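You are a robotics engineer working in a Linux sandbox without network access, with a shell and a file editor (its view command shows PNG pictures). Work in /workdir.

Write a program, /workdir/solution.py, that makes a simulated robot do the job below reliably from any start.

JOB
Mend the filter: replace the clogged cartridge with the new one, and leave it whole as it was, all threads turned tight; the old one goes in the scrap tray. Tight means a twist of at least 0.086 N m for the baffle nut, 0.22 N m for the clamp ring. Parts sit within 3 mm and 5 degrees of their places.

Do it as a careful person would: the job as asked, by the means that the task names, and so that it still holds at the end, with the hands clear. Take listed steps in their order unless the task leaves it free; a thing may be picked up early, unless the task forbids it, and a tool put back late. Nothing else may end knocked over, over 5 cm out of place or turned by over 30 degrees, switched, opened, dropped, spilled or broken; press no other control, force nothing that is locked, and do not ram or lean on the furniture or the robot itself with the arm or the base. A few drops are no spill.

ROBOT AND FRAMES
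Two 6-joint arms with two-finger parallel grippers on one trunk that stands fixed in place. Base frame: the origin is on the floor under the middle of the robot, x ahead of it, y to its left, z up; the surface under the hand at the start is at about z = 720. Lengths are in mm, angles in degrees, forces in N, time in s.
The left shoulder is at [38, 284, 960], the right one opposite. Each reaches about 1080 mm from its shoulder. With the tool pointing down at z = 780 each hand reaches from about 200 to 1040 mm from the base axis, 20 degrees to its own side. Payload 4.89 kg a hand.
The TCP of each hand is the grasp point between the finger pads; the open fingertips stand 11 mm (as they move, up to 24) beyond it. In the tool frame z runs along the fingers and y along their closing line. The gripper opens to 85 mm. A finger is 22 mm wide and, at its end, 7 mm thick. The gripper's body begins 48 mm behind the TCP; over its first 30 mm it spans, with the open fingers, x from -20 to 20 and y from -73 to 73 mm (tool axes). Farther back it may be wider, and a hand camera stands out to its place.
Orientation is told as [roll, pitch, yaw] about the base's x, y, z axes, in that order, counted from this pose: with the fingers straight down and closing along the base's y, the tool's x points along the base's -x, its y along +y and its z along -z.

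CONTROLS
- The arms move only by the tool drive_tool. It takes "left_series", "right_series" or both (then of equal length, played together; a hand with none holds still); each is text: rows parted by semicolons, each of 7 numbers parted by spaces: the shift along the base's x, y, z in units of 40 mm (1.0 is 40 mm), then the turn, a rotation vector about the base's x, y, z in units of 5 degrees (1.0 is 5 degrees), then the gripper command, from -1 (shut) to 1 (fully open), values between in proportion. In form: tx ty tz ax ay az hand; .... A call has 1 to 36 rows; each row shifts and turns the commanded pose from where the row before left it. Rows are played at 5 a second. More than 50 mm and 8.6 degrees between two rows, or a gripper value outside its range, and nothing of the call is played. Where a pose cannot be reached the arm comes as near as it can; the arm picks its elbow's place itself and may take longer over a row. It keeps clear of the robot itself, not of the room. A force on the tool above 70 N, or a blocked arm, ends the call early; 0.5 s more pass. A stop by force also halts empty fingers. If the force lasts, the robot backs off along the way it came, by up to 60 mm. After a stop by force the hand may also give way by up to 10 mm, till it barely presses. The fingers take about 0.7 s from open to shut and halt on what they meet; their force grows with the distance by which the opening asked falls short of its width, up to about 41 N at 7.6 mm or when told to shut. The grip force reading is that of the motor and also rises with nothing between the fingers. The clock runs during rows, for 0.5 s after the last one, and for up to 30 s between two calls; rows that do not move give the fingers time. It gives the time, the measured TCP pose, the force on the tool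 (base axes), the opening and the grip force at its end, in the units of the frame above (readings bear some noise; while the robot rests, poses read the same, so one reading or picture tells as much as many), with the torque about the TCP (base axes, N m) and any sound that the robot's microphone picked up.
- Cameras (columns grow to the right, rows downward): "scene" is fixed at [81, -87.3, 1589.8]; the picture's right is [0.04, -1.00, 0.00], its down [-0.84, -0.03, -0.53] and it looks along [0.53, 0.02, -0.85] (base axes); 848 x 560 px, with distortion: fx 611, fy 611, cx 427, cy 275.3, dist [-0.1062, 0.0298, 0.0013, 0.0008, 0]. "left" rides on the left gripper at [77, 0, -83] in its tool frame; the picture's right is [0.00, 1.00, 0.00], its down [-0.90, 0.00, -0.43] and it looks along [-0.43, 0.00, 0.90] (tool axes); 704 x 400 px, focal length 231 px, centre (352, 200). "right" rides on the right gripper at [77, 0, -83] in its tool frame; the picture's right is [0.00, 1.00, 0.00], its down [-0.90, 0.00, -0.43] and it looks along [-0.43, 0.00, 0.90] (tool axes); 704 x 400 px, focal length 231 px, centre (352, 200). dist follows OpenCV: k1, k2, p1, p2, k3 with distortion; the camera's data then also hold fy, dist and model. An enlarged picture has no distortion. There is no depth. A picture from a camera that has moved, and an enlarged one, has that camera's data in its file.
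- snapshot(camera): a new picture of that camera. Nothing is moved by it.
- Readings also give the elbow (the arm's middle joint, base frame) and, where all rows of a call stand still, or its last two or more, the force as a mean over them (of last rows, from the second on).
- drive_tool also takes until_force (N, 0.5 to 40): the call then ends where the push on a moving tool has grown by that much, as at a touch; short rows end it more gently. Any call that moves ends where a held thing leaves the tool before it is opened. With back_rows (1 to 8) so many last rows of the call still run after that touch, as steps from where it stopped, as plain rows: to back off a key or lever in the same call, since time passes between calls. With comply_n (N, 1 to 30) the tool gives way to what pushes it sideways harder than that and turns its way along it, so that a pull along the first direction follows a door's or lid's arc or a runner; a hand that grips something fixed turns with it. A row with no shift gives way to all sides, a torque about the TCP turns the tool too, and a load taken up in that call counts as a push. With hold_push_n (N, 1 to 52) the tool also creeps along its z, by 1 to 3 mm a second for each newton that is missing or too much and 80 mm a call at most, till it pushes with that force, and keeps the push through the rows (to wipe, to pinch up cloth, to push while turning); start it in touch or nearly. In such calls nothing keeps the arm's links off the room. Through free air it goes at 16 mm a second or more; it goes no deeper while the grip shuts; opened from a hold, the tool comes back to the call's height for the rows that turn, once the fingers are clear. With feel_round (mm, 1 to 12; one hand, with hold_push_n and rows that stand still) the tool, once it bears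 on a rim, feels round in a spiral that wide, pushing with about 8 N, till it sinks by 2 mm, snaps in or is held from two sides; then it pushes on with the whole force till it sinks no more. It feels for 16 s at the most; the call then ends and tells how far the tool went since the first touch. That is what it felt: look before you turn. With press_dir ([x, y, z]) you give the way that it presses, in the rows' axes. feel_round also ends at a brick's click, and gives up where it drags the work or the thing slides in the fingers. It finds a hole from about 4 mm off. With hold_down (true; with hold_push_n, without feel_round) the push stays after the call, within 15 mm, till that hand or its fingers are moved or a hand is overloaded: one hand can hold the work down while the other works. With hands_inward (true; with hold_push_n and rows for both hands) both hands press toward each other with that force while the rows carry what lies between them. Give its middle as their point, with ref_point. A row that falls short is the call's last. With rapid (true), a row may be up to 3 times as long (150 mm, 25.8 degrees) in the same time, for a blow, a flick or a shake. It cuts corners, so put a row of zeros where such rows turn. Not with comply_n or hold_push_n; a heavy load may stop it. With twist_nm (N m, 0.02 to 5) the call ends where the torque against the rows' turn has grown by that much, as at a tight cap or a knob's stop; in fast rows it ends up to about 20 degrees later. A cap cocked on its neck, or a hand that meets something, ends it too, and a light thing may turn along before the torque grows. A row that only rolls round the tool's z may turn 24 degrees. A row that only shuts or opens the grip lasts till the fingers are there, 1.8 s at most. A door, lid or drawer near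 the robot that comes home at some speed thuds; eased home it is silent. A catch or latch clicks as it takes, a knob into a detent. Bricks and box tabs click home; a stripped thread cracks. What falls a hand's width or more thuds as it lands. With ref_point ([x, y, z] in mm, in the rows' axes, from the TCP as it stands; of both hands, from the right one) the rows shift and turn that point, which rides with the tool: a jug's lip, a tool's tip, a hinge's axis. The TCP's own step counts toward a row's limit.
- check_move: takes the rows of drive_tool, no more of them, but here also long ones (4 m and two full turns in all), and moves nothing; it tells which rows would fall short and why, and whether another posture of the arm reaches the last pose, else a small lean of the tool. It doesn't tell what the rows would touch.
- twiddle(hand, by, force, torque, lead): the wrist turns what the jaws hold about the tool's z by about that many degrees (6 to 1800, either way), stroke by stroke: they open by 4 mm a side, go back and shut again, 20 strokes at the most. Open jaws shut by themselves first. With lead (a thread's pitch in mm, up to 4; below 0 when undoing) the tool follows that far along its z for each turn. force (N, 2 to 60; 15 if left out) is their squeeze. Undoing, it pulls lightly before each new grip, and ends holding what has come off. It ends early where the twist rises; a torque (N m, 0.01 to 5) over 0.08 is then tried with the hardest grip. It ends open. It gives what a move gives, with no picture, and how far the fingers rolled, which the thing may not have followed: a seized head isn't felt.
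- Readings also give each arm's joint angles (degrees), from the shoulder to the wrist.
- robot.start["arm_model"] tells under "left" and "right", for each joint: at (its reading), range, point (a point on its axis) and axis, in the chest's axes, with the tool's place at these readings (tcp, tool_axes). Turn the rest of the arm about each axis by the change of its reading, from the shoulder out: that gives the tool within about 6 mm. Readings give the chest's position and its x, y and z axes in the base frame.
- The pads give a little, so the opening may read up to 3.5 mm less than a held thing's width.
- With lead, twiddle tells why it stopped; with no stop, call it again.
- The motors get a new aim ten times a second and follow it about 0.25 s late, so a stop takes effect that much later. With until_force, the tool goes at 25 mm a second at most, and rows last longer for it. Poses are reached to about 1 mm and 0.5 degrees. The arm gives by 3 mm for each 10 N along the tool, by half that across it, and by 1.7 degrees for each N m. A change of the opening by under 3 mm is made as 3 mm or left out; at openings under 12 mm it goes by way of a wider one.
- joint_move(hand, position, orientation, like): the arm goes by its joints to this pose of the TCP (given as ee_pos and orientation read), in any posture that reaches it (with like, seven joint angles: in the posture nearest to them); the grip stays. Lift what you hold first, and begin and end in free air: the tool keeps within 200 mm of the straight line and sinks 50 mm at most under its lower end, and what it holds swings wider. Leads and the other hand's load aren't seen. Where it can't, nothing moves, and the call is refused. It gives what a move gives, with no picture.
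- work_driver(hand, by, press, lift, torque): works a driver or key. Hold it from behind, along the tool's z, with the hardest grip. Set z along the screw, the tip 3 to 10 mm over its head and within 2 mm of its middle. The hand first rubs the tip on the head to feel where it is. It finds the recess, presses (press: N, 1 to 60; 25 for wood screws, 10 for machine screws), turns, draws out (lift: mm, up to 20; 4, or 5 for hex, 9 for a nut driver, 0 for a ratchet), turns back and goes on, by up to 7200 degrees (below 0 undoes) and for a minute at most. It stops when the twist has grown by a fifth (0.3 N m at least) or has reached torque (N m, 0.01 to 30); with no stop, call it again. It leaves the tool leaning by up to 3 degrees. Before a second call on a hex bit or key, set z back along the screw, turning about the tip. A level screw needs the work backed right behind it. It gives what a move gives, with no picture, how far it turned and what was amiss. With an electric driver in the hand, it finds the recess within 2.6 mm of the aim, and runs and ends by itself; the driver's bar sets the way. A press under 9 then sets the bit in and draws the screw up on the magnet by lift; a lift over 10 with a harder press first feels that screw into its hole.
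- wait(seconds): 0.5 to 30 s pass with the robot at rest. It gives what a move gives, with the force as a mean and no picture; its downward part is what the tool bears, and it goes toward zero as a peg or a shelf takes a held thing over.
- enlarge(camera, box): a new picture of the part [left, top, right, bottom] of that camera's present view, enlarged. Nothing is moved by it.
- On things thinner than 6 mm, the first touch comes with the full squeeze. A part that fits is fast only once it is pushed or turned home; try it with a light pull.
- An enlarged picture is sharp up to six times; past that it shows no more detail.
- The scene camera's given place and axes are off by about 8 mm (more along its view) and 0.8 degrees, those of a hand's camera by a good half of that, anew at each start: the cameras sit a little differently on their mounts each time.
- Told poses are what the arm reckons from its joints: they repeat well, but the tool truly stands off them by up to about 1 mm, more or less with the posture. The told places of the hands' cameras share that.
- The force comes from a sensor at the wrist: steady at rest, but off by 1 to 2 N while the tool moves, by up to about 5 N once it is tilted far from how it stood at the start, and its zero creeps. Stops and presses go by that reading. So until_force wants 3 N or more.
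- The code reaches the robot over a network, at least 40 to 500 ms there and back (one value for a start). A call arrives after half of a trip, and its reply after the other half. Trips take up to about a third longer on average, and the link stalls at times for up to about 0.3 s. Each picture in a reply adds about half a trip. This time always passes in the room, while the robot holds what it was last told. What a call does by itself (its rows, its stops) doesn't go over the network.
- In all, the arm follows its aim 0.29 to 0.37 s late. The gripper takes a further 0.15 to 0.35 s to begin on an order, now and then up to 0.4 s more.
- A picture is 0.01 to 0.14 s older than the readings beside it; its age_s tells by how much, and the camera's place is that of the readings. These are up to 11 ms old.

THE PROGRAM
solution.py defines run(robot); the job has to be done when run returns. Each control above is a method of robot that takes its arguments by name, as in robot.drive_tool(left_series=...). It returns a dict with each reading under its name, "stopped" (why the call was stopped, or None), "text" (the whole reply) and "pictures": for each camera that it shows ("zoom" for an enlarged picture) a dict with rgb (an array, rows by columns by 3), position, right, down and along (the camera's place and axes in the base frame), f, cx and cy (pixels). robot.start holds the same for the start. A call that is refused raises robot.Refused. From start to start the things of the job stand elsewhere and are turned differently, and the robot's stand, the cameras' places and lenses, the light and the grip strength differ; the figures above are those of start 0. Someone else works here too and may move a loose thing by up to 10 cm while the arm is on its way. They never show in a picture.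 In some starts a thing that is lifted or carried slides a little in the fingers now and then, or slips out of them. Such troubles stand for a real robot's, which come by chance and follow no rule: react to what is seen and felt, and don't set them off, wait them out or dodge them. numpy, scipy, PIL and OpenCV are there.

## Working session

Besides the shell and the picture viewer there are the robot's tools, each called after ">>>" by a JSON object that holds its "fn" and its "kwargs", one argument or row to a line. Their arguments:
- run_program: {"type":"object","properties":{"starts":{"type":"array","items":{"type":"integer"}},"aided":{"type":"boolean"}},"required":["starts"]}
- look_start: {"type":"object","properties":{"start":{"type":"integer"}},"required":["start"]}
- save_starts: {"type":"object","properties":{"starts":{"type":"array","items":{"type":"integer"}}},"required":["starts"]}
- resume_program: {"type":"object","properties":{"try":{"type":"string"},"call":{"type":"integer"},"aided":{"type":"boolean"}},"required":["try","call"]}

Start 0 reads:
time_s: 0.0
left_ee_pos: [639.1, 192.3, 1072.7]
left_orientation: [0.0, 0.0, 0.0]
left_force: [0.0, 0.0, 0.0]
left_wrist_torque: [0.0, 0.0, 0.0]
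left_opening: 85.2
left_grasp_force: 0.0
left_joint angles: [9.0, 16.3, 0.0, 81.5, 97.8, 90.0, 9.0]
left_elbow: [176.9, 394.2, 1368.1]
right_ee_pos: [668.9, -318.9, 1061.7]
right_orientation: [0.0, 0.0, 0.0]
right_force: [0.0, 0.0, 0.0]
right_wrist_torque: [0.0, 0.0, 0.0]
right_opening: 85.2
right_grasp_force: 0.0
right_joint angles: [-3.1, 15.8, 0.0, 83.7, 99.6, 90.0, -3.1]
right_elbow: [176.0, -418.9, 1369.0]
chest position: [-0.0, 0.2, 960.1]
chest axes: [[1.0, -0.0002, 0.0], [0.0002, 1.0, 0.0], [0.0, 0.0, 1.0]]
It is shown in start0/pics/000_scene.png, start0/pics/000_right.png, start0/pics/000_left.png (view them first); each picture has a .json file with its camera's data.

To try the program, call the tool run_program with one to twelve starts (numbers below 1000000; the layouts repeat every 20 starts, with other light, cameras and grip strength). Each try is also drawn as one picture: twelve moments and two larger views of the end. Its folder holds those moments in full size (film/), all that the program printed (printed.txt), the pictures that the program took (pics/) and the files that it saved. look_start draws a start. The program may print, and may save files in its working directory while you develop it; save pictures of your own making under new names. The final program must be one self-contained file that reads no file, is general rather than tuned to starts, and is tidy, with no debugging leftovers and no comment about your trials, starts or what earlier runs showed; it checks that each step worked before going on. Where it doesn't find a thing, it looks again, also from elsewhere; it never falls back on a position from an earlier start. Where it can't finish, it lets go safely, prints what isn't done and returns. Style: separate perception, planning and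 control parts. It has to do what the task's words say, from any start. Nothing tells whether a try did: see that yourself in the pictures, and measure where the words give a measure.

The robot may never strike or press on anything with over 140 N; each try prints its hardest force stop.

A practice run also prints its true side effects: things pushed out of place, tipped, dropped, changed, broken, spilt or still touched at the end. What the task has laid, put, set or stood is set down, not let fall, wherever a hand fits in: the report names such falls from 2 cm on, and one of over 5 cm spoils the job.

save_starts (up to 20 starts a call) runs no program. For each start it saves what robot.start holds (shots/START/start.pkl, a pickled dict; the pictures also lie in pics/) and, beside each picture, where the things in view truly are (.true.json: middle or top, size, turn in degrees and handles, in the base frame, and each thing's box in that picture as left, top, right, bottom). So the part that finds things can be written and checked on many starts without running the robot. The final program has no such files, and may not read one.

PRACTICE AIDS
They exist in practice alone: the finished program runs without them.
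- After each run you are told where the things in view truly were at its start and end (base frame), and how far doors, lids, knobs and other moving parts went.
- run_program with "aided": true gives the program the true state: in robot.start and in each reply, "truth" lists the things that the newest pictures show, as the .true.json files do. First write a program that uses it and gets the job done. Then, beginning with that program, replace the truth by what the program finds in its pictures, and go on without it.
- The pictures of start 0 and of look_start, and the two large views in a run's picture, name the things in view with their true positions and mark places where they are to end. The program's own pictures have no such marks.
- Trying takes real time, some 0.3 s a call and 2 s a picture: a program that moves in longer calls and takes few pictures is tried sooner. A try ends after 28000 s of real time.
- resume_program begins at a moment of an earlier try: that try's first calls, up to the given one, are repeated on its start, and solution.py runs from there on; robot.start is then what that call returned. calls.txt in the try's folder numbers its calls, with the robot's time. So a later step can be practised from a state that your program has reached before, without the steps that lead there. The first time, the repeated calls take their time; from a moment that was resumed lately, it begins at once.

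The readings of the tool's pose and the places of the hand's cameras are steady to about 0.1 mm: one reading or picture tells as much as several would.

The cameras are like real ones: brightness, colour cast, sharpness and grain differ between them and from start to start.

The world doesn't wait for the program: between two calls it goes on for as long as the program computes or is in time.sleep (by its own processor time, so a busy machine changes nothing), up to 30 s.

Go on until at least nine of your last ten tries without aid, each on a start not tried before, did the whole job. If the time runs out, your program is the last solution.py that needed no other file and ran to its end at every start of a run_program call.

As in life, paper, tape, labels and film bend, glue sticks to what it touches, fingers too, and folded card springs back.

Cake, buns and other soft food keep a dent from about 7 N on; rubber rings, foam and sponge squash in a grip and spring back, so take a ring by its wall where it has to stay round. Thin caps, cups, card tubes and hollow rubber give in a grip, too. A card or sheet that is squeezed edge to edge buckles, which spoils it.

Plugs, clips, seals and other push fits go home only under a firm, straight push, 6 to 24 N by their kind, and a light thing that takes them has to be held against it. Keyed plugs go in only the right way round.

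View /workdir/start0/pics/000_scene.png

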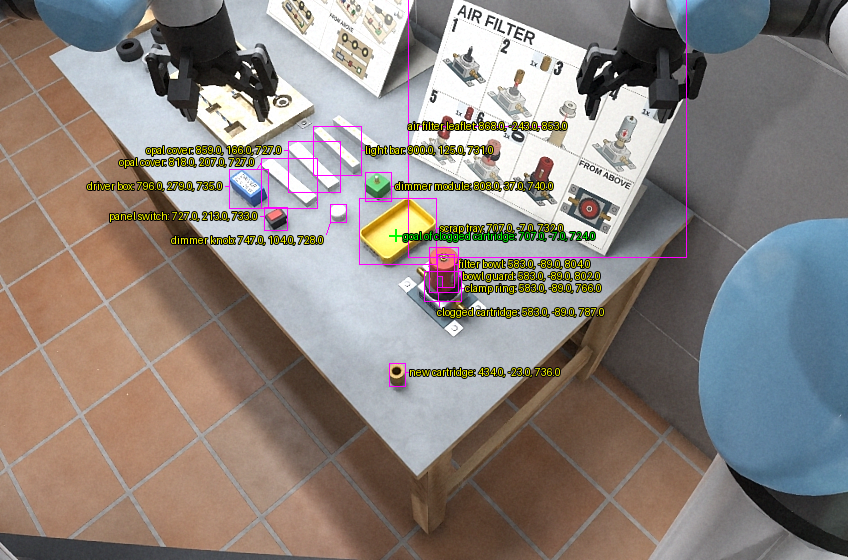

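View /workdir/start0/pics/000_right.png

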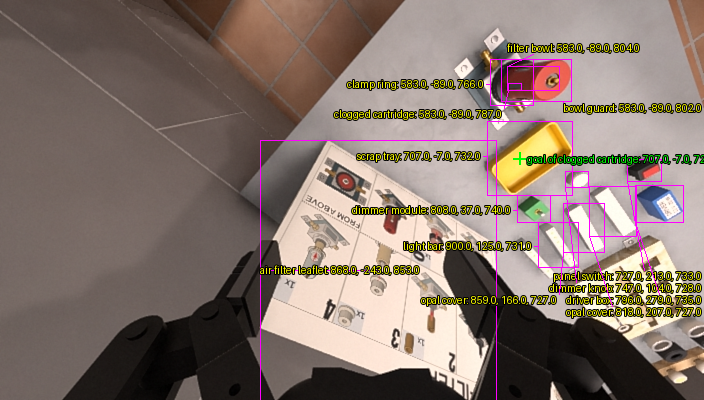

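View /workdir/start0/pics/000_left.png

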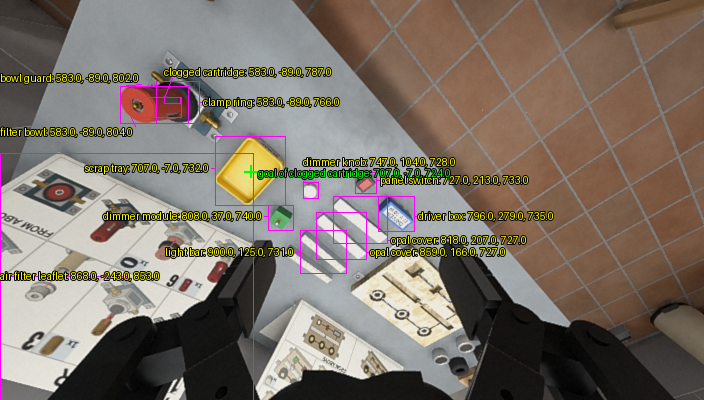

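```bash
cd /workdir; ls -laR . | head -50; cat start0/pics/*.json; nproc; free -g; python3 -c "import cv2, scipy, numpy; print(cv2.__version__, scipy.__version__, numpy.__version__)"
```

```text
.:
total 16
drwxr-xr-x  4 agent agent 4096 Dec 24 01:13 .
drwxr-xr-x 22 root  root  4096 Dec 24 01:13 ..
drwxr-xr-x  2 agent agent 4096 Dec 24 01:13 pics
drwxr-xr-x  3 agent agent 4096 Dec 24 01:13 start0

./pics:
total 8
drwxr-xr-x 2 agent agent 4096 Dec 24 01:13 .
drwxr-xr-x 4 agent agent 4096 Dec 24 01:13 ..

./start0:
total 12
drwxr-xr-x 3 agent agent 4096 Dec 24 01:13 .
drwxr-xr-x 4 agent agent 4096 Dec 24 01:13 ..
drwxr-xr-x 2 agent agent 4096 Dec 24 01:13 pics

./start0/pics:
total 1608
drwxr-xr-x 2 agent agent   4096 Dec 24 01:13 .
drwxr-xr-x 3 agent agent   4096 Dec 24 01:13 ..
-rw-r--r-- 1 agent agent    193 Jan  1  1970 000_left.json
-rw-r--r-- 1 agent agent 429124 Jan  1  1970 000_left.png
-rw-r--r-- 1 agent agent    193 Jan  1  1970 000_right.json
-rw-r--r-- 1 agent agent 397815 Jan  1  1970 000_right.png
-rw-r--r-- 1 agent agent    269 Jan  1  1970 000_scene.json
-rw-r--r-- 1 agent agent 794589 Jan  1  1970 000_scene.png
{"position": [561.9, 191.6, 1156.6], "right": [-0.0019, 1.0, 0.0008], "down": [0.9026, 0.0014, 0.4305], "along": [0.4305, 0.0015, -0.9026], "f": 230.7, "cx": 352.0, "cy": 200.0, "age_s": 0.041}{"position": [593.6, -318.9, 1144.6], "right": [-0.0024, 1.0, 0.001], "down": [0.9024, 0.0017, 0.4311], "along": [0.4311, 0.0019, -0.9024], "f": 230.7, "cx": 352.0, "cy": 200.0, "age_s": 0.046}{"position": [81.0, -87.3, 1589.8], "right": [0.04, -0.9992, 0.0], "down": [-0.845, -0.0338, -0.5337], "along": [0.5333, 0.0213, -0.8457], "f": 611.0, "cx": 427.0, "cy": 275.3, "fy": 611.0, "dist": [-0.1062, 0.0298, 0.0013, 0.0008, 0], "model": "radial", "age_s": 0.05}2
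               total        used        free      shared  buff/cache   available
Mem:               3           0           3           0           0           3
Swap:              0           0           0
4.12.0 1.16.1 2.3.5
```

>>> {"fn": "save_starts", "kwargs": {
  "starts": [0,1,2,3,4,5,6,7,8,9,10,11,12,13,14,15,16,17,18,19]
}}

```text
shots/0: start.pkl, pics/000_scene.true.json, pics/000_right.true.json, pics/000_left.true.json
shots/1: start.pkl, pics/000_scene.true.json, pics/000_right.true.json, pics/000_left.true.json
shots/2: start.pkl, pics/000_scene.true.json, pics/000_right.true.json, pics/000_left.true.json
shots/3: start.pkl, pics/000_scene.true.json, pics/000_right.true.json, pics/000_left.true.json
shots/4: start.pkl, pics/000_scene.true.json, pics/000_right.true.json, pics/000_left.true.json
shots/5: start.pkl, pics/000_scene.true.json, pics/000_right.true.json, pics/000_left.true.json
shots/6: start.pkl, pics/000_scene.true.json, pics/000_right.true.json, pics/000_left.true.json
shots/7: start.pkl, pics/000_scene.true.json, pics/000_right.true.json, pics/000_left.true.json
shots/8: start.pkl, pics/000_scene.true.json, pics/000_right.true.json, pics/000_left.true.json
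shots/9: start.pkl, pics/000_scene.true.json, pics/000_right.true.json, pics/000_left.true.json
shots/10: start.pkl, pics/000_scene.true.json, pics/000_right.true.json, pics/000_left.true.json
shots/11: start.pkl, pics/000_scene.true.json, pics/000_right.true.json, pics/000_left.true.json
shots/12: start.pkl, pics/000_scene.true.json, pics/000_right.true.json, pics/000_left.true.json
shots/13: start.pkl, pics/000_scene.true.json, pics/000_right.true.json, pics/000_left.true.json
shots/14: start.pkl, pics/000_scene.true.json, pics/000_right.true.json, pics/000_left.true.json
shots/15: start.pkl, pics/000_scene.true.json, pics/000_right.true.json, pics/000_left.true.json
shots/16: start.pkl, pics/000_scene.true.json, pics/000_right.true.json, pics/000_left.true.json
shots/17: start.pkl, pics/000_scene.true.json, pics/000_right.true.json, pics/000_left.true.json
shots/18: start.pkl, pics/000_scene.true.json, pics/000_right.true.json, pics/000_left.true.json
shots/19: start.pkl, pics/000_scene.true.json, pics/000_right.true.json, pics/000_left.true.json
```

```bash
cd /workdir; ls shots/0 shots/0/pics; cat shots/0/pics/000_scene.true.json; echo; python3 -c "
import pickle
d=pickle.load(open('shots/0/start.pkl','rb'))
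for k,v in d.items():
    if k=='pictures':
        for c,p in v.items(): print(c,{a:(b if a!='rgb' else b.shape) for a,b in p.items()})
    else: print(k,repr(v))
"
```

```text
shots/0:
pics
start.pkl

shots/0/pics:
000_left.json
000_left.png
000_left.true.json
000_right.json
000_right.png
000_right.true.json
000_scene.json
000_scene.png
000_scene.true.json
{"time_s": 0.0, "things": [{"name": "new cartridge", "centre": [434.0, -23.0, 736.0], "size": [24.0, 24.0, 32.0], "yaw": -64.0, "tilt": 0, "foot_top_z": [720.0, 752.0], "box": [389, 363, 405, 386]}, {"name": "filter bowl", "centre": [583.0, -89.0, 804.0], "size": [49.0, 49.0, 81.0], "yaw": -135.0, "tilt": 0, "foot_top_z": [764.0, 845.0], "box": [437, 254, 454, 287]}, {"name": "bowl guard", "centre": [583.0, -89.0, 802.0], "size": [49.0, 49.0, 71.0], "yaw": -135.0, "tilt": 0, "foot_top_z": [767.0, 838.0], "box": [429, 247, 458, 292]}, {"name": "clamp ring", "centre": [583.0, -89.0, 766.0], "size": [59.0, 59.0, 16.0], "yaw": -135.0, "tilt": 0, "foot_top_z": [758.0, 774.0], "box": [424, 271, 461, 301]}, {"name": "clogged cartridge", "centre": [583.0, -89.0, 787.0], "size": [24.0, 24.0, 32.0], "yaw": -135.0, "tilt": 0, "foot_top_z": [771.0, 803.0], "box": [437, 276, 442, 287]}, {"name": "scrap tray", "top": [707.0, -7.0, 724.0], "size": [70.0, 110.0], "yaw": -135.0}, {"name": "air filter leaflet", "centre": [868.0, -243.0, 853.0], "size": [420.0, 193.0, 265.0], "yaw": -122.0, "tilt": 0, "foot_top_z": [720.0, 985.0], "box": [408, -3, 686, 257]}, {"name": "panel switch", "centre": [727.0, 213.0, 733.0], "size": [25.0, 33.0, 27.0], "yaw": -140.0, "tilt": 0, "foot_top_z": [720.0, 747.0], "box": [264, 207, 287, 230]}, {"name": "dimmer knob", "centre": [747.0, 104.0, 728.0], "size": [28.0, 28.0, 17.0], "yaw": -135.0, "tilt":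 0, "foot_top_z": [720.0, 737.0], "box": [330, 204, 346, 222]}, {"name": "driver box", "centre": [796.0, 279.0, 735.0], "size": [68.0, 32.0, 30.0], "yaw": -131.0, "tilt": 0, "foot_top_z": [720.0, 750.0], "box": [229, 169, 268, 208]}, {"name": "opal cover", "centre": [818.0, 207.0, 727.0], "size": [137.0, 25.0, 15.0], "yaw": -132.0, "tilt": 0, "foot_top_z": [720.0, 735.0], "box": [261, 158, 317, 208]}, {"name": "scrap tray", "centre": [707.0, -7.0, 732.0], "size": [80.0, 120.0, 25.0], "yaw": -135.0, "tilt": 0, "foot_top_z": [720.0, 745.0], "box": [359, 198, 436, 264]}, {"name": "opal cover", "centre": [859.0, 166.0, 727.0], "size": [137.0, 25.0, 15.0], "yaw": -137.0, "tilt": 0, "foot_top_z": [720.0, 735.0], "box": [288, 141, 340, 192]}, {"name": "dimmer module", "centre": [808.0, 37.0, 740.0], "size": [34.0, 34.0, 40.0], "yaw": -129.0, "tilt": 0, "foot_top_z": [720.0, 760.0], "box": [365, 172, 391, 201]}, {"name": "light bar", "centre": [900.0, 125.0, 731.0], "size": [130.0, 18.0, 22.0], "yaw": -137.0, "tilt": 0, "foot_top_z": [720.0, 742.0], "box": [313, 126, 361, 175]}]}
stopped None
text 'time_s: 0.0\nleft_ee_pos: [639.1, 192.3, 1072.7]\nleft_orientation: [0.0, 0.0, 0.0]\nleft_force: [0.0, 0.0, 0.0]\nleft_wrist_torque: [0.0, 0.0, 0.0]\nleft_opening: 85.2\nleft_grasp_force: 0.0\nleft_joint angles: [9.0, 16.3, 0.0, 81.5, 97.8, 90.0, 9.0]\nleft_elbow: [176.9, 394.2, 1368.1]\nright_ee_pos: [668.9, -318.9, 1061.7]\nright_orientation: [0.0, 0.0, 0.0]\nright_force: [0.0, 0.0, 0.0]\nright_wrist_torque: [0.0, 0.0, 0.0]\nright_opening: 85.2\nright_grasp_force: 0.0\nright_joint angles: [-3.1, 15.8, 0.0, 83.7, 99.6, 90.0, -3.1]\nright_elbow: [176.0, -418.9, 1369.0]\nchest position: [-0.0, 0.2, 960.1]\nchest axes: [[1.0, -0.0002, 0.0], [0.0002, 1.0, 0.0], [0.0, 0.0, 1.0]]'
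time_s 0.0
left_ee_pos [639.1, 192.3, 1072.7]
left_orientation [0.0, 0.0, 0.0]
left_force [0.0, 0.0, 0.0]
left_wrist_torque [0.0, 0.0, 0.0]
left_opening 85.2
left_grasp_force 0.0
left_joint angles [9.0, 16.3, 0.0, 81.5, 97.8, 90.0, 9.0]
left_elbow [176.9, 394.2, 1368.1]
right_ee_pos [668.9, -318.9, 1061.7]
right_orientation [0.0, 0.0, 0.0]
right_force [0.0, 0.0, 0.0]
right_wrist_torque [0.0, 0.0, 0.0]
right_opening 85.2
right_grasp_force 0.0
right_joint angles [-3.1, 15.8, 0.0, 83.7, 99.6, 90.0, -3.1]
right_elbow [176.0, -418.9, 1369.0]
chest position [-0.0, 0.2, 960.1]
chest axes [[1.0, -0.0002, 0.0], [0.0002, 1.0, 0.0], [0.0, 0.0, 1.0]]
scene {'position': array([  81. ,  -87.3, 1589.8]), 'right': array([ 0.04  , -0.9992,  0.    ]), 'down': array([-0.845 , -0.0338, -0.5337]), 'along': array([ 0.5333,  0.0213, -0.8457]), 'f': 611.0, 'cx': 427.0, 'cy': 275.3, 'fy': 611.0, 'dist': array([-0.1062,  0.0298,  0.0013,  0.0008,  0.    ]), 'model': 'radial', 'age_s': 0.05, 'rgb': (560, 848, 3)}
right {'position': array([ 593.6, -318.9, 1144.6]), 'right': array([-0.0024,  1.    ,  0.001 ]), 'down': array([0.9024, 0.0017, 0.4311]), 'along': array([ 0.4311,  0.0019, -0.9024]), 'f': 230.7, 'cx': 352.0, 'cy': 200.0, 'age_s': 0.046, 'rgb': (400, 704, 3)}
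left {'position': array([ 561.9,  191.6, 1156.6]), 'right': array([-1.9e-03,  1.0e+00,  8.0e-04]), 'down': array([0.9026, 0.0014, 0.4305]), 'along': array([ 0.4305,  0.0015, -0.9026]), 'f': 230.7, 'cx': 352.0, 'cy': 200.0, 'age_s': 0.041, 'rgb': (400, 704, 3)}
arm_model {'left': {'at': [9.02, 16.3, 0.0, 81.48, 97.79, 90.03, 9.0], 'range': [[-170.0, 170.0], [-95.0, 112.0], [0.0, 0.0], [2.0, 164.0], [-66.0, 273.0], [-170.0, 170.0], [-175.0, 175.0]], 'point': [[60.0, 420.0, 0.0], [38.4, 283.7, 0.0], [38.4, 283.7, 0.0], [176.7, 394.4, 407.9], [560.3, 333.5, 354.8], [540.4, 208.0, 354.8], [639.2, 192.4, 254.8]], 'axis': [[0.0, 0.0, -1.0], [0.1568, 0.9876, 0.0], [0.0, 0.0, 0.0], [0.1568, 0.9876, 0.0], [-0.1568, -0.9876, 0.0], [0.9876, -0.1568, 0.0001], [-0.0001, -0.0004, 1.0]], 'slides': [False, False, False, False, False, False, False], 'tcp': [639.2, 192.5, 112.7], 'tool_axes': [[-1.0, 0.0004, -0.0001], [0.0004, 1.0, 0.0004], [0.0001, 0.0004, -1.0]]}, 'right': {'at': [-3.09, 15.84, 0.0, 83.73, 99.6, 89.98, -3.09], 'range': [[-170.0, 170.0], [-95.0, 112.0], [0.0, 0.0], [2.0, 164.0], [-66.0, 273.0], [-170.0, 170.0], [-175.0, 175.0]], 'point': [[60.0, -420.0, 0.0], [67.5, -282.2, 0.0], [67.5, -282.2, 0.0], [176.2, -419.3, 408.9], [562.2, -440.1, 343.7], [569.1, -313.3, 343.7], [669.0, -318.7, 243.7]], 'axis': [[0.0, 0.0, 1.0], [0.054, 0.9985, 0.0], [0.0, 0.0, 0.0], [0.054, 0.9985, 0.0], [-0.054, -0.9985, 0.0], [-0.9985, 0.054, -0.0005], [0.0005, 0.0004, -1.0]], 'slides': [False, False, False, False, False, False, False], 'tcp': [669.0, -318.6, 101.7], 'tool_axes': [[-1.0, 0.0, -0.0005], [0.0, 1.0, 0.0004], [0.0005, 0.0004, -1.0]]}}
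```

```bash
cd /workdir; mkdir -p dev; cat > dev/mont.py <<'E'
import cv2,numpy as np,sys
def mont(ims,cols,out):
    h=max(i.shape[0] for i in ims);w=max(i.shape[1] for i in ims)
    rows=(len(ims)+cols-1)//cols
    M=np.zeros((rows*h,cols*w,3),np.uint8)
    for k,i in enumerate(ims):
        M[k//cols*h:k//cols*h+i.shape[0],k%cols*w:k%cols*w+i.shape[1]]=i
    cv2.imwrite(out,M)
E
python3 -c "
import sys;sys.path.insert(0,'dev')
from mont import *
for j in range(2):
    ims=[]
    for s in range(j*10,j*10+10):
        i=cv2.resize(cv2.imread(f'shots/{s}/pics/000_scene.png'),None,fx=.7,fy=.7,interpolation=cv2.INTER_AREA)
        cv2.putText(i,str(s),(10,380),0,1,(0,255,255),2);ims.append(i)
    mont(ims,3,f'dev/m{j}.png')
"
```

```text
(no output)
```

View /workdir/dev/m0.png

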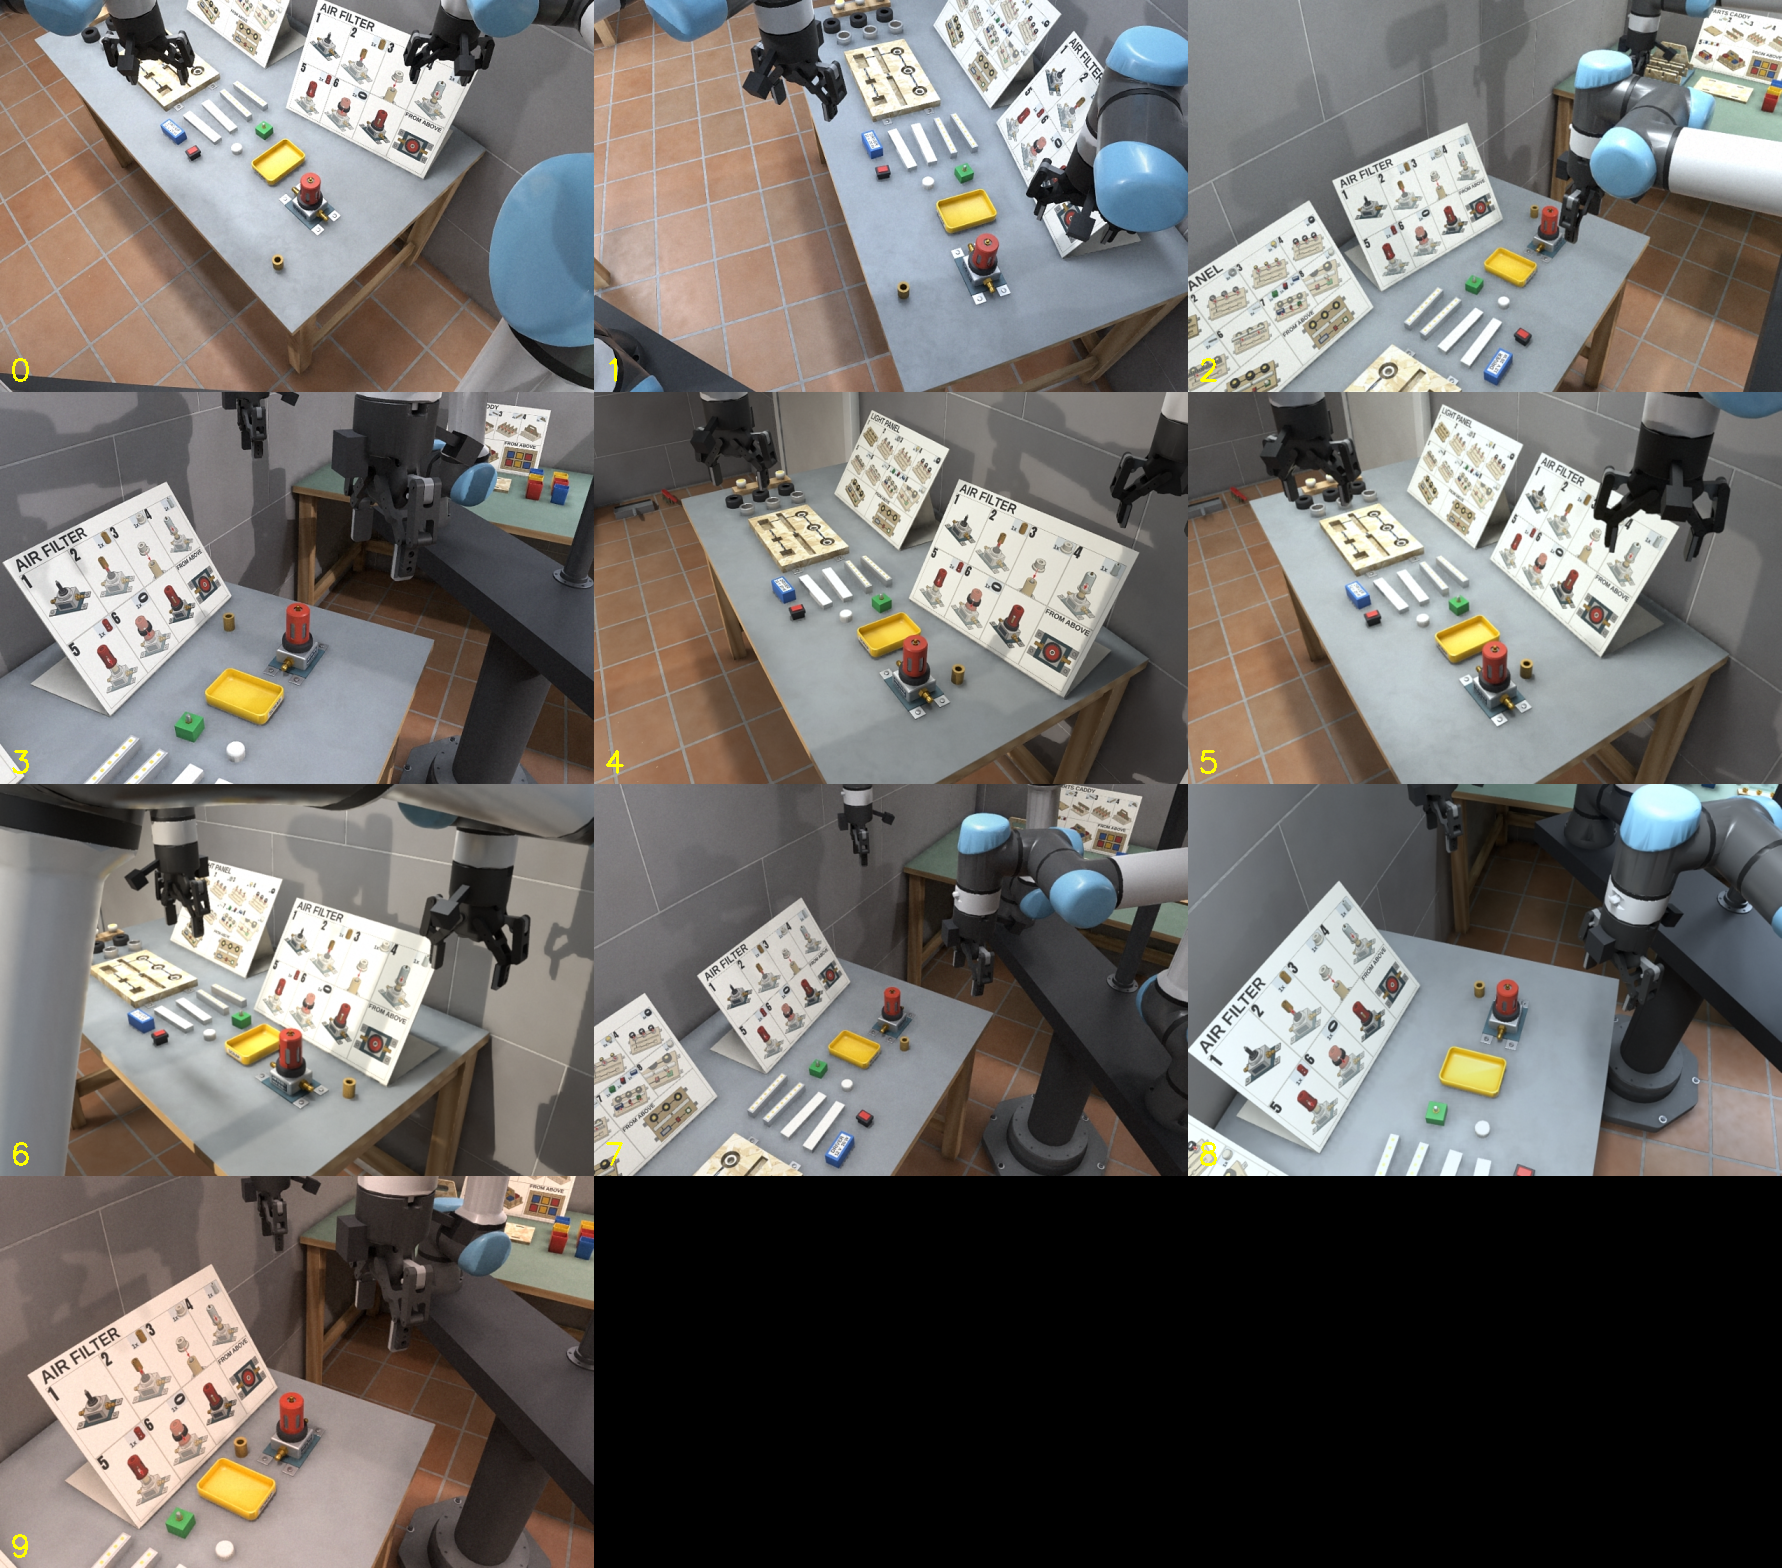

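View /workdir/dev/m1.png

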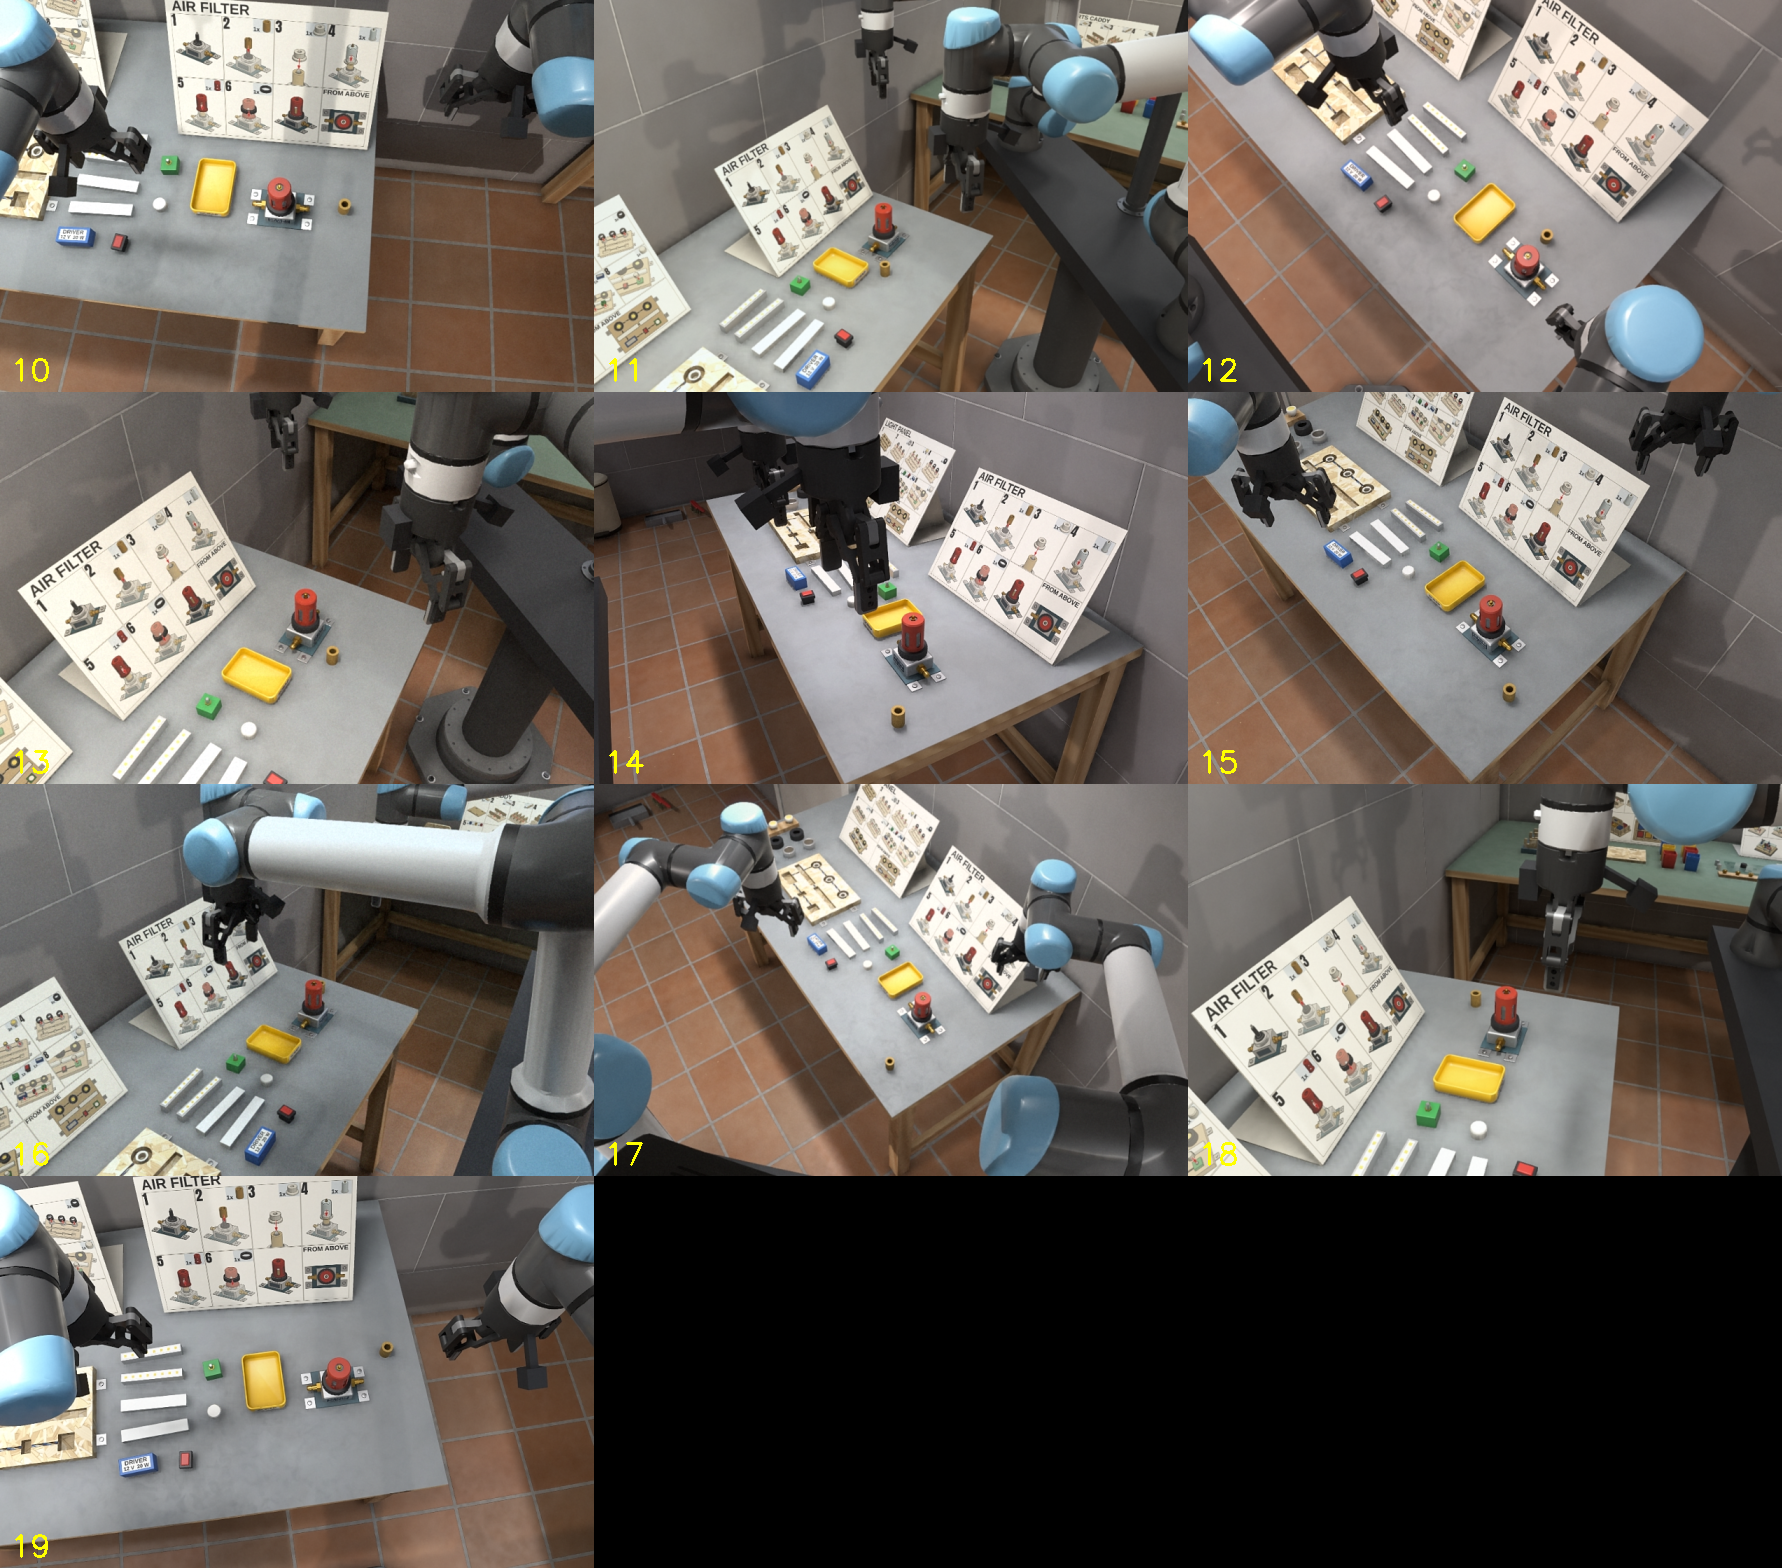

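```bash
cd /workdir; python3 -c "
import json,pickle
for s in range(20):
    d=pickle.load(open(f'shots/{s}/start.pkl','rb'))
    print('==',s,d['left_ee_pos'],d['right_ee_pos'],d['chest position'],d['scene']['position'],d['scene']['along'],d['scene']['f'], d['left']['f'])
    T={}
    for c in ['scene','left','right']:
        for t in json.load(open(f'shots/{s}/pics/000_{c}.true.json'))['things']:
            if 'centre' in t: T.setdefault((t['name'],tuple(t['centre'])),t)
    o=[]
    for (n,c),t in T.items():
        if any(k in n for k in ['cartr','filter','guard','clamp ring','scrap','baffle']): print('   ',n,c,t['size'],t['yaw'],t['tilt'],t['foot_top_z'])
        else: o.append(n)
    print('    others',o)
"
```

```text
Traceback (most recent call last):
  File "<string>", line 5, in <module>
    print('==',s,d['left_ee_pos'],d['right_ee_pos'],d['chest position'],d['scene']['position'],d['scene']['along'],d['scene']['f'], d['left']['f'])
                                                                        ~^^^^^^^^^
KeyError: 'scene'
```

```bash
cd /workdir; cat > dev/lay.py <<'E'
import json,pickle,numpy as np
for s in range(20):
    d=pickle.load(open(f'shots/{s}/start.pkl','rb'));P=d['pictures']
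    print('==',s,d['left_ee_pos'],d['right_ee_pos'],d['left_orientation'],P['scene']['position'],P['scene']['f'], P['left']['f'],P['right']['f'], P['left']['rgb'].shape)
    T={}
    for c in ['scene','left','right']:
        for t in json.load(open(f'shots/{s}/pics/000_{c}.true.json'))['things']:
            if 'centre' in t: T.setdefault((t['name'],tuple(t['centre'])),t)
    g=[t for (n,c),t in T.items() if n=='bowl guard'][0]
    tr=[t for (n,c),t in T.items() if n=='scrap tray'][0]
    a=np.radians(tr['yaw']);R=np.array([[np.cos(a),np.sin(a)],[-np.sin(a),np.cos(a)]])
    o=[f"guard {g['centre']} {g['size']} yaw {g['yaw']}"]
    for (n,c),t in T.items():
        if n in['new cartridge','scrap tray','air filter leaflet']: o.append(f"{n[:4]} {np.round(R@(np.array(c[:2])-g['centre'][:2]))} y{t['yaw']}")
        if n in['clamp ring','filter bowl','baffle nut']: o.append(f"{n[:4]} {t['size']} y{t['yaw']}")
    print('    ','; '.join(o))
E
python3 dev/lay.py
```

```text
== 0 [639.1, 192.3, 1072.7] [668.9, -318.9, 1061.7] [0.0, 0.0, 0.0] [  81.   -87.3 1589.8] 611.0 230.7 230.7 (400, 704, 3)
     guard [583.0, -89.0, 802.0] [49.0, 49.0, 71.0] yaw -135.0; new  [  59. -152.] y-64.0; filt [49.0, 49.0, 81.0] y-135.0; clam [59.0, 59.0, 16.0] y-135.0; air  [-93. 310.] y-122.0; scra [-146.   30.] y-135.0
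== 1 [513.6, 223.6, 1122.7] [521.0, -206.2, 1063.3] [0.0, -0.1, 0.0] [  89.8 -151.3 1611.9] 689.2 230.7 230.7 (400, 704, 3)
     guard [583.0, -89.0, 802.0] [49.0, 49.0, 71.0] yaw -135.0; new  [  -6. -168.] y109.0; filt [49.0, 49.0, 81.0] y-135.0; clam [59.0, 59.0, 16.0] y-135.0; scra [-146.   30.] y-135.0
== 2 [523.8, 285.6, 1088.6] [661.1, -320.0, 1099.5] [0.1, 0.0, 0.1] [ 281.3  917.  1630.3] 689.2 230.7 230.7 (400, 704, 3)Traceback (most recent call last):
  File "/workdir/dev/lay.py", line 10, in <module>
    tr=[t for (n,c),t in T.items() if n=='scrap tray'][0]
       ~~~~~~~~~~~~~~~~~~~~~~~~~~~~~~~~~~~~~~~~~~~~~~~^^^
IndexError: list index out of range
```

```bash
cd /workdir; cat > dev/lay.py <<'E'
import json,pickle,numpy as np
for s in range(20):
    d=pickle.load(open(f'shots/{s}/start.pkl','rb'));P=d['pictures']
    print('==',s,d['left_ee_pos'],d['right_ee_pos'],P['scene']['position'],P['scene']['f'])
    T={}
    for c in ['scene','left','right']:
        for t in json.load(open(f'shots/{s}/pics/000_{c}.true.json'))['things']:
            T.setdefault((t['name'],tuple(t.get('centre',t.get('top')))),t)
    g=[t for (n,c),t in T.items() if n=='bowl guard'][0]
    a=np.radians(g['yaw']);R=np.array([[np.cos(a),np.sin(a)],[-np.sin(a),np.cos(a)]])
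    o=[f"guard {g['centre']} {g['size']} yaw {g['yaw']}"]
    for (n,c),t in T.items():
        if n in['new cartridge','air filter leaflet'] or (n=='scrap tray' and 'top' in t): o.append(f"{n[:4]} {np.round(R@(np.array(c[:2])-g['centre'][:2]))} y{t['yaw']}")
    print('    ','; '.join(o))
E
python3 dev/lay.py
```

```text
== 0 [639.1, 192.3, 1072.7] [668.9, -318.9, 1061.7] [  81.   -87.3 1589.8] 611.0
     guard [583.0, -89.0, 802.0] [49.0, 49.0, 71.0] yaw -135.0; new  [  59. -152.] y-64.0; scra [-146.   30.] y-135.0; air  [-93. 310.] y-122.0
== 1 [513.6, 223.6, 1122.7] [521.0, -206.2, 1063.3] [  89.8 -151.3 1611.9] 689.2
     guard [583.0, -89.0, 802.0] [49.0, 49.0, 71.0] yaw -135.0; new  [  -6. -168.] y109.0; scra [-146.   30.] y-135.0
== 2 [523.8, 285.6, 1088.6] [661.1, -320.0, 1099.5] [ 281.3  917.  1630.3] 689.2
     guard [725.0, 0.0, 802.0] [49.0, 49.0, 71.0] yaw -90.0; new  [86. 93.] y50.0; scra [-145.   30.] y-90.0
== 3 [596.1, 275.2, 1098.7] [601.5, -271.8, 1069.8] [ 825.4  652.3 1309.1] 666.8
     guard [583.0, -18.0, 802.0] [49.0, 49.0, 71.0] yaw -135.0; new  [ 25. 175.] y-70.0; scra [-145.   30.] y-135.0; air  [-86. 320.] y-131.0
== 4 [660.4, 326.8, 1075.8] [620.8, -351.2, 1106.2] [ -45.1 -141.9 1418.6] 689.2
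     guard [583.0, -18.0, 802.0] [49.0, 49.0, 71.0] yaw -135.0; new  [26. 84.] y156.0; scra [-146.   30.] y-135.0; air  [-55. 277.] y-123.0
== 5 [603.7, 269.8, 1095.9] [514.8, -221.1, 1120.1] [ -17.2 -125.1 1439.8] 689.2
     guard [583.0, -18.0, 802.0] [49.0, 49.0, 71.0] yaw -135.0; new  [-6. 78.] y-68.0; scra [-145.   30.] y-135.0
== 6 [530.6, 183.2, 1032.7] [683.2, -295.1, 1048.8] [ 100.6 -562.1 1324.3] 689.2
     guard [625.0, 0.0, 802.0] [49.0, 49.0, 71.0] yaw -90.0; new  [101.  57.] y-112.0; scra [-145.   30.] y-90.0; air  [-69. 226.] y-91.0
== 7 [516.7, 216.9, 1103.0] [604.3, -360.8, 1112.4] [ 837.8  878.5 1648.4] 689.2
     guard [583.0, -88.0, 802.0] [49.0, 49.0, 71.0] yaw -135.0; new  [-64. -74.] y21.0; scra [-145.   30.] y-135.0; air  [-121.  289.] y-131.0
== 8 [531.4, 177.6, 1028.6] [590.5, -274.6, 1044.5] [ 911.7  482.4 1567.6] 675.8
     guard [583.0, -18.0, 802.0] [49.0, 49.0, 71.0] yaw -135.0; new  [57. 76.] y165.0; scra [-145.   30.] y-135.0; air  [-161.  327.] y-140.0
== 9 [531.1, 179.4, 1112.3] [543.5, -290.5, 1027.6] [ 750.3  592.4 1392.7] 674.6
     guard [583.0, -18.0, 802.0] [49.0, 49.0, 71.0] yaw -135.0; new  [-64.  75.] y16.0; scra [-146.   30.] y-135.0; air  [-74. 216.] y-137.0
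== 10 [553.9, 237.6, 1036.9] [675.7, -298.3, 1067.1] [ 282.5  -64.8 1653.8] 689.2
     guard [625.0, 0.0, 802.0] [49.0, 49.0, 71.0] yaw -90.0; new  [129.  14.] y-155.0; scra [-145.   30.] y-90.0
== 11 [510.6, 230.8, 1083.0] [563.8, -237.4, 1096.3] [ 765.1  894.3 1547.2] 689.2
     guard [583.0, -89.0, 802.0] [49.0, 49.0, 71.0] yaw -135.0; new  [-95. -66.] y-42.0; scra [-146.   30.] y-135.0; air  [-45. 243.] y-133.0
== 12 [574.6, 302.4, 1082.7] [530.8, -180.4, 1032.3] [ 406.6 -118.5 1694.6] 689.2
     guard [625.0, 0.0, 802.0] [49.0, 49.0, 71.0] yaw -90.0; new  [-14.  84.] y164.0; scra [-145.   30.] y-90.0
== 13 [529.0, 185.7, 1102.5] [575.5, -276.6, 1047.7] [ 779.3  544.8 1519.4] 689.2
     guard [583.0, -89.0, 802.0] [49.0, 49.0, 71.0] yaw -135.0; new  [-35. -80.] y-83.0; scra [-146.   30.] y-135.0; air  [-132.  278.] y-139.0
== 14 [532.0, 176.2, 1033.8] [510.1, -232.9, 1119.2] [ 356.8 -629.  1375.7] 689.2
     guard [725.0, 0.0, 802.0] [49.0, 49.0, 71.0] yaw -90.0; new  [119. -96.] y-67.0; scra [-145.   30.] y-90.0
== 15 [592.1, 296.8, 1044.1] [647.9, -293.1, 1115.4] [  56.6  -19.  1561.3] 667.1
     guard [583.0, -18.0, 802.0] [49.0, 49.0, 71.0] yaw -135.0; new  [122. -68.] y-150.0; scra [-145.   30.] y-135.0; air  [-127.  296.] y-139.0
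== 16 [623.6, 298.2, 1102.6] [531.2, -179.6, 1034.8] [ 157.   879.9 1541.9] 689.2
     guard [625.0, 0.0, 802.0] [49.0, 49.0, 71.0] yaw -90.0; new  [123.  42.] y-119.0; scra [-145.   30.] y-90.0
== 17 [578.3, 245.8, 1128.1] [613.5, -305.3, 1056.0] [ -70.5 -150.2 1905.1] 689.2
     guard [654.0, -89.0, 802.0] [49.0, 49.0, 71.0] yaw -135.0; new  [  68. -154.] y78.0; scra [-146.   30.] y-135.0; air  [-113.  279.] y-137.0
== 18 [504.5, 243.7, 1063.1] [525.2, -194.4, 1105.6] [ 447.1  752.1 1355.3] 667.2
     guard [625.0, 0.0, 802.0] [49.0, 49.0, 71.0] yaw -90.0; new  [99. 94.] y85.0; scra [-145.   30.] y-90.0
== 19 [602.0, 392.7, 1083.6] [546.2, -123.9, 1061.6] [ 325.8  174.9 1669.4] 689.2
     guard [625.0, 50.0, 802.0] [49.0, 49.0, 71.0] yaw -90.0; new  [120.  63.] y-175.0; scra [-145.   30.] y-90.0
```

```bash
cd /workdir; cat > solution.py <<'E'
def run(robot):
    print([k for k in robot.start], [m for m in dir(robot) if not m.startswith('_')])
    r=robot.enlarge(camera='scene', box=[230,0,560,220]); print(r['text']); print({k:(v if k!='rgb' else v.shape) for k,v in r['pictures']['zoom'].items()})
    for b in ([235,10,405,115],[390,10,560,125],[235,100,405,205],[385,105,555,210],[345,240,455,335]):
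        r=robot.enlarge(camera='scene', box=b); print({k:(v if k!='rgb' else v.shape) for k,v in r['pictures']['zoom'].items()})
    print(r.get('truth'))
E
```

```text
(no output)
```

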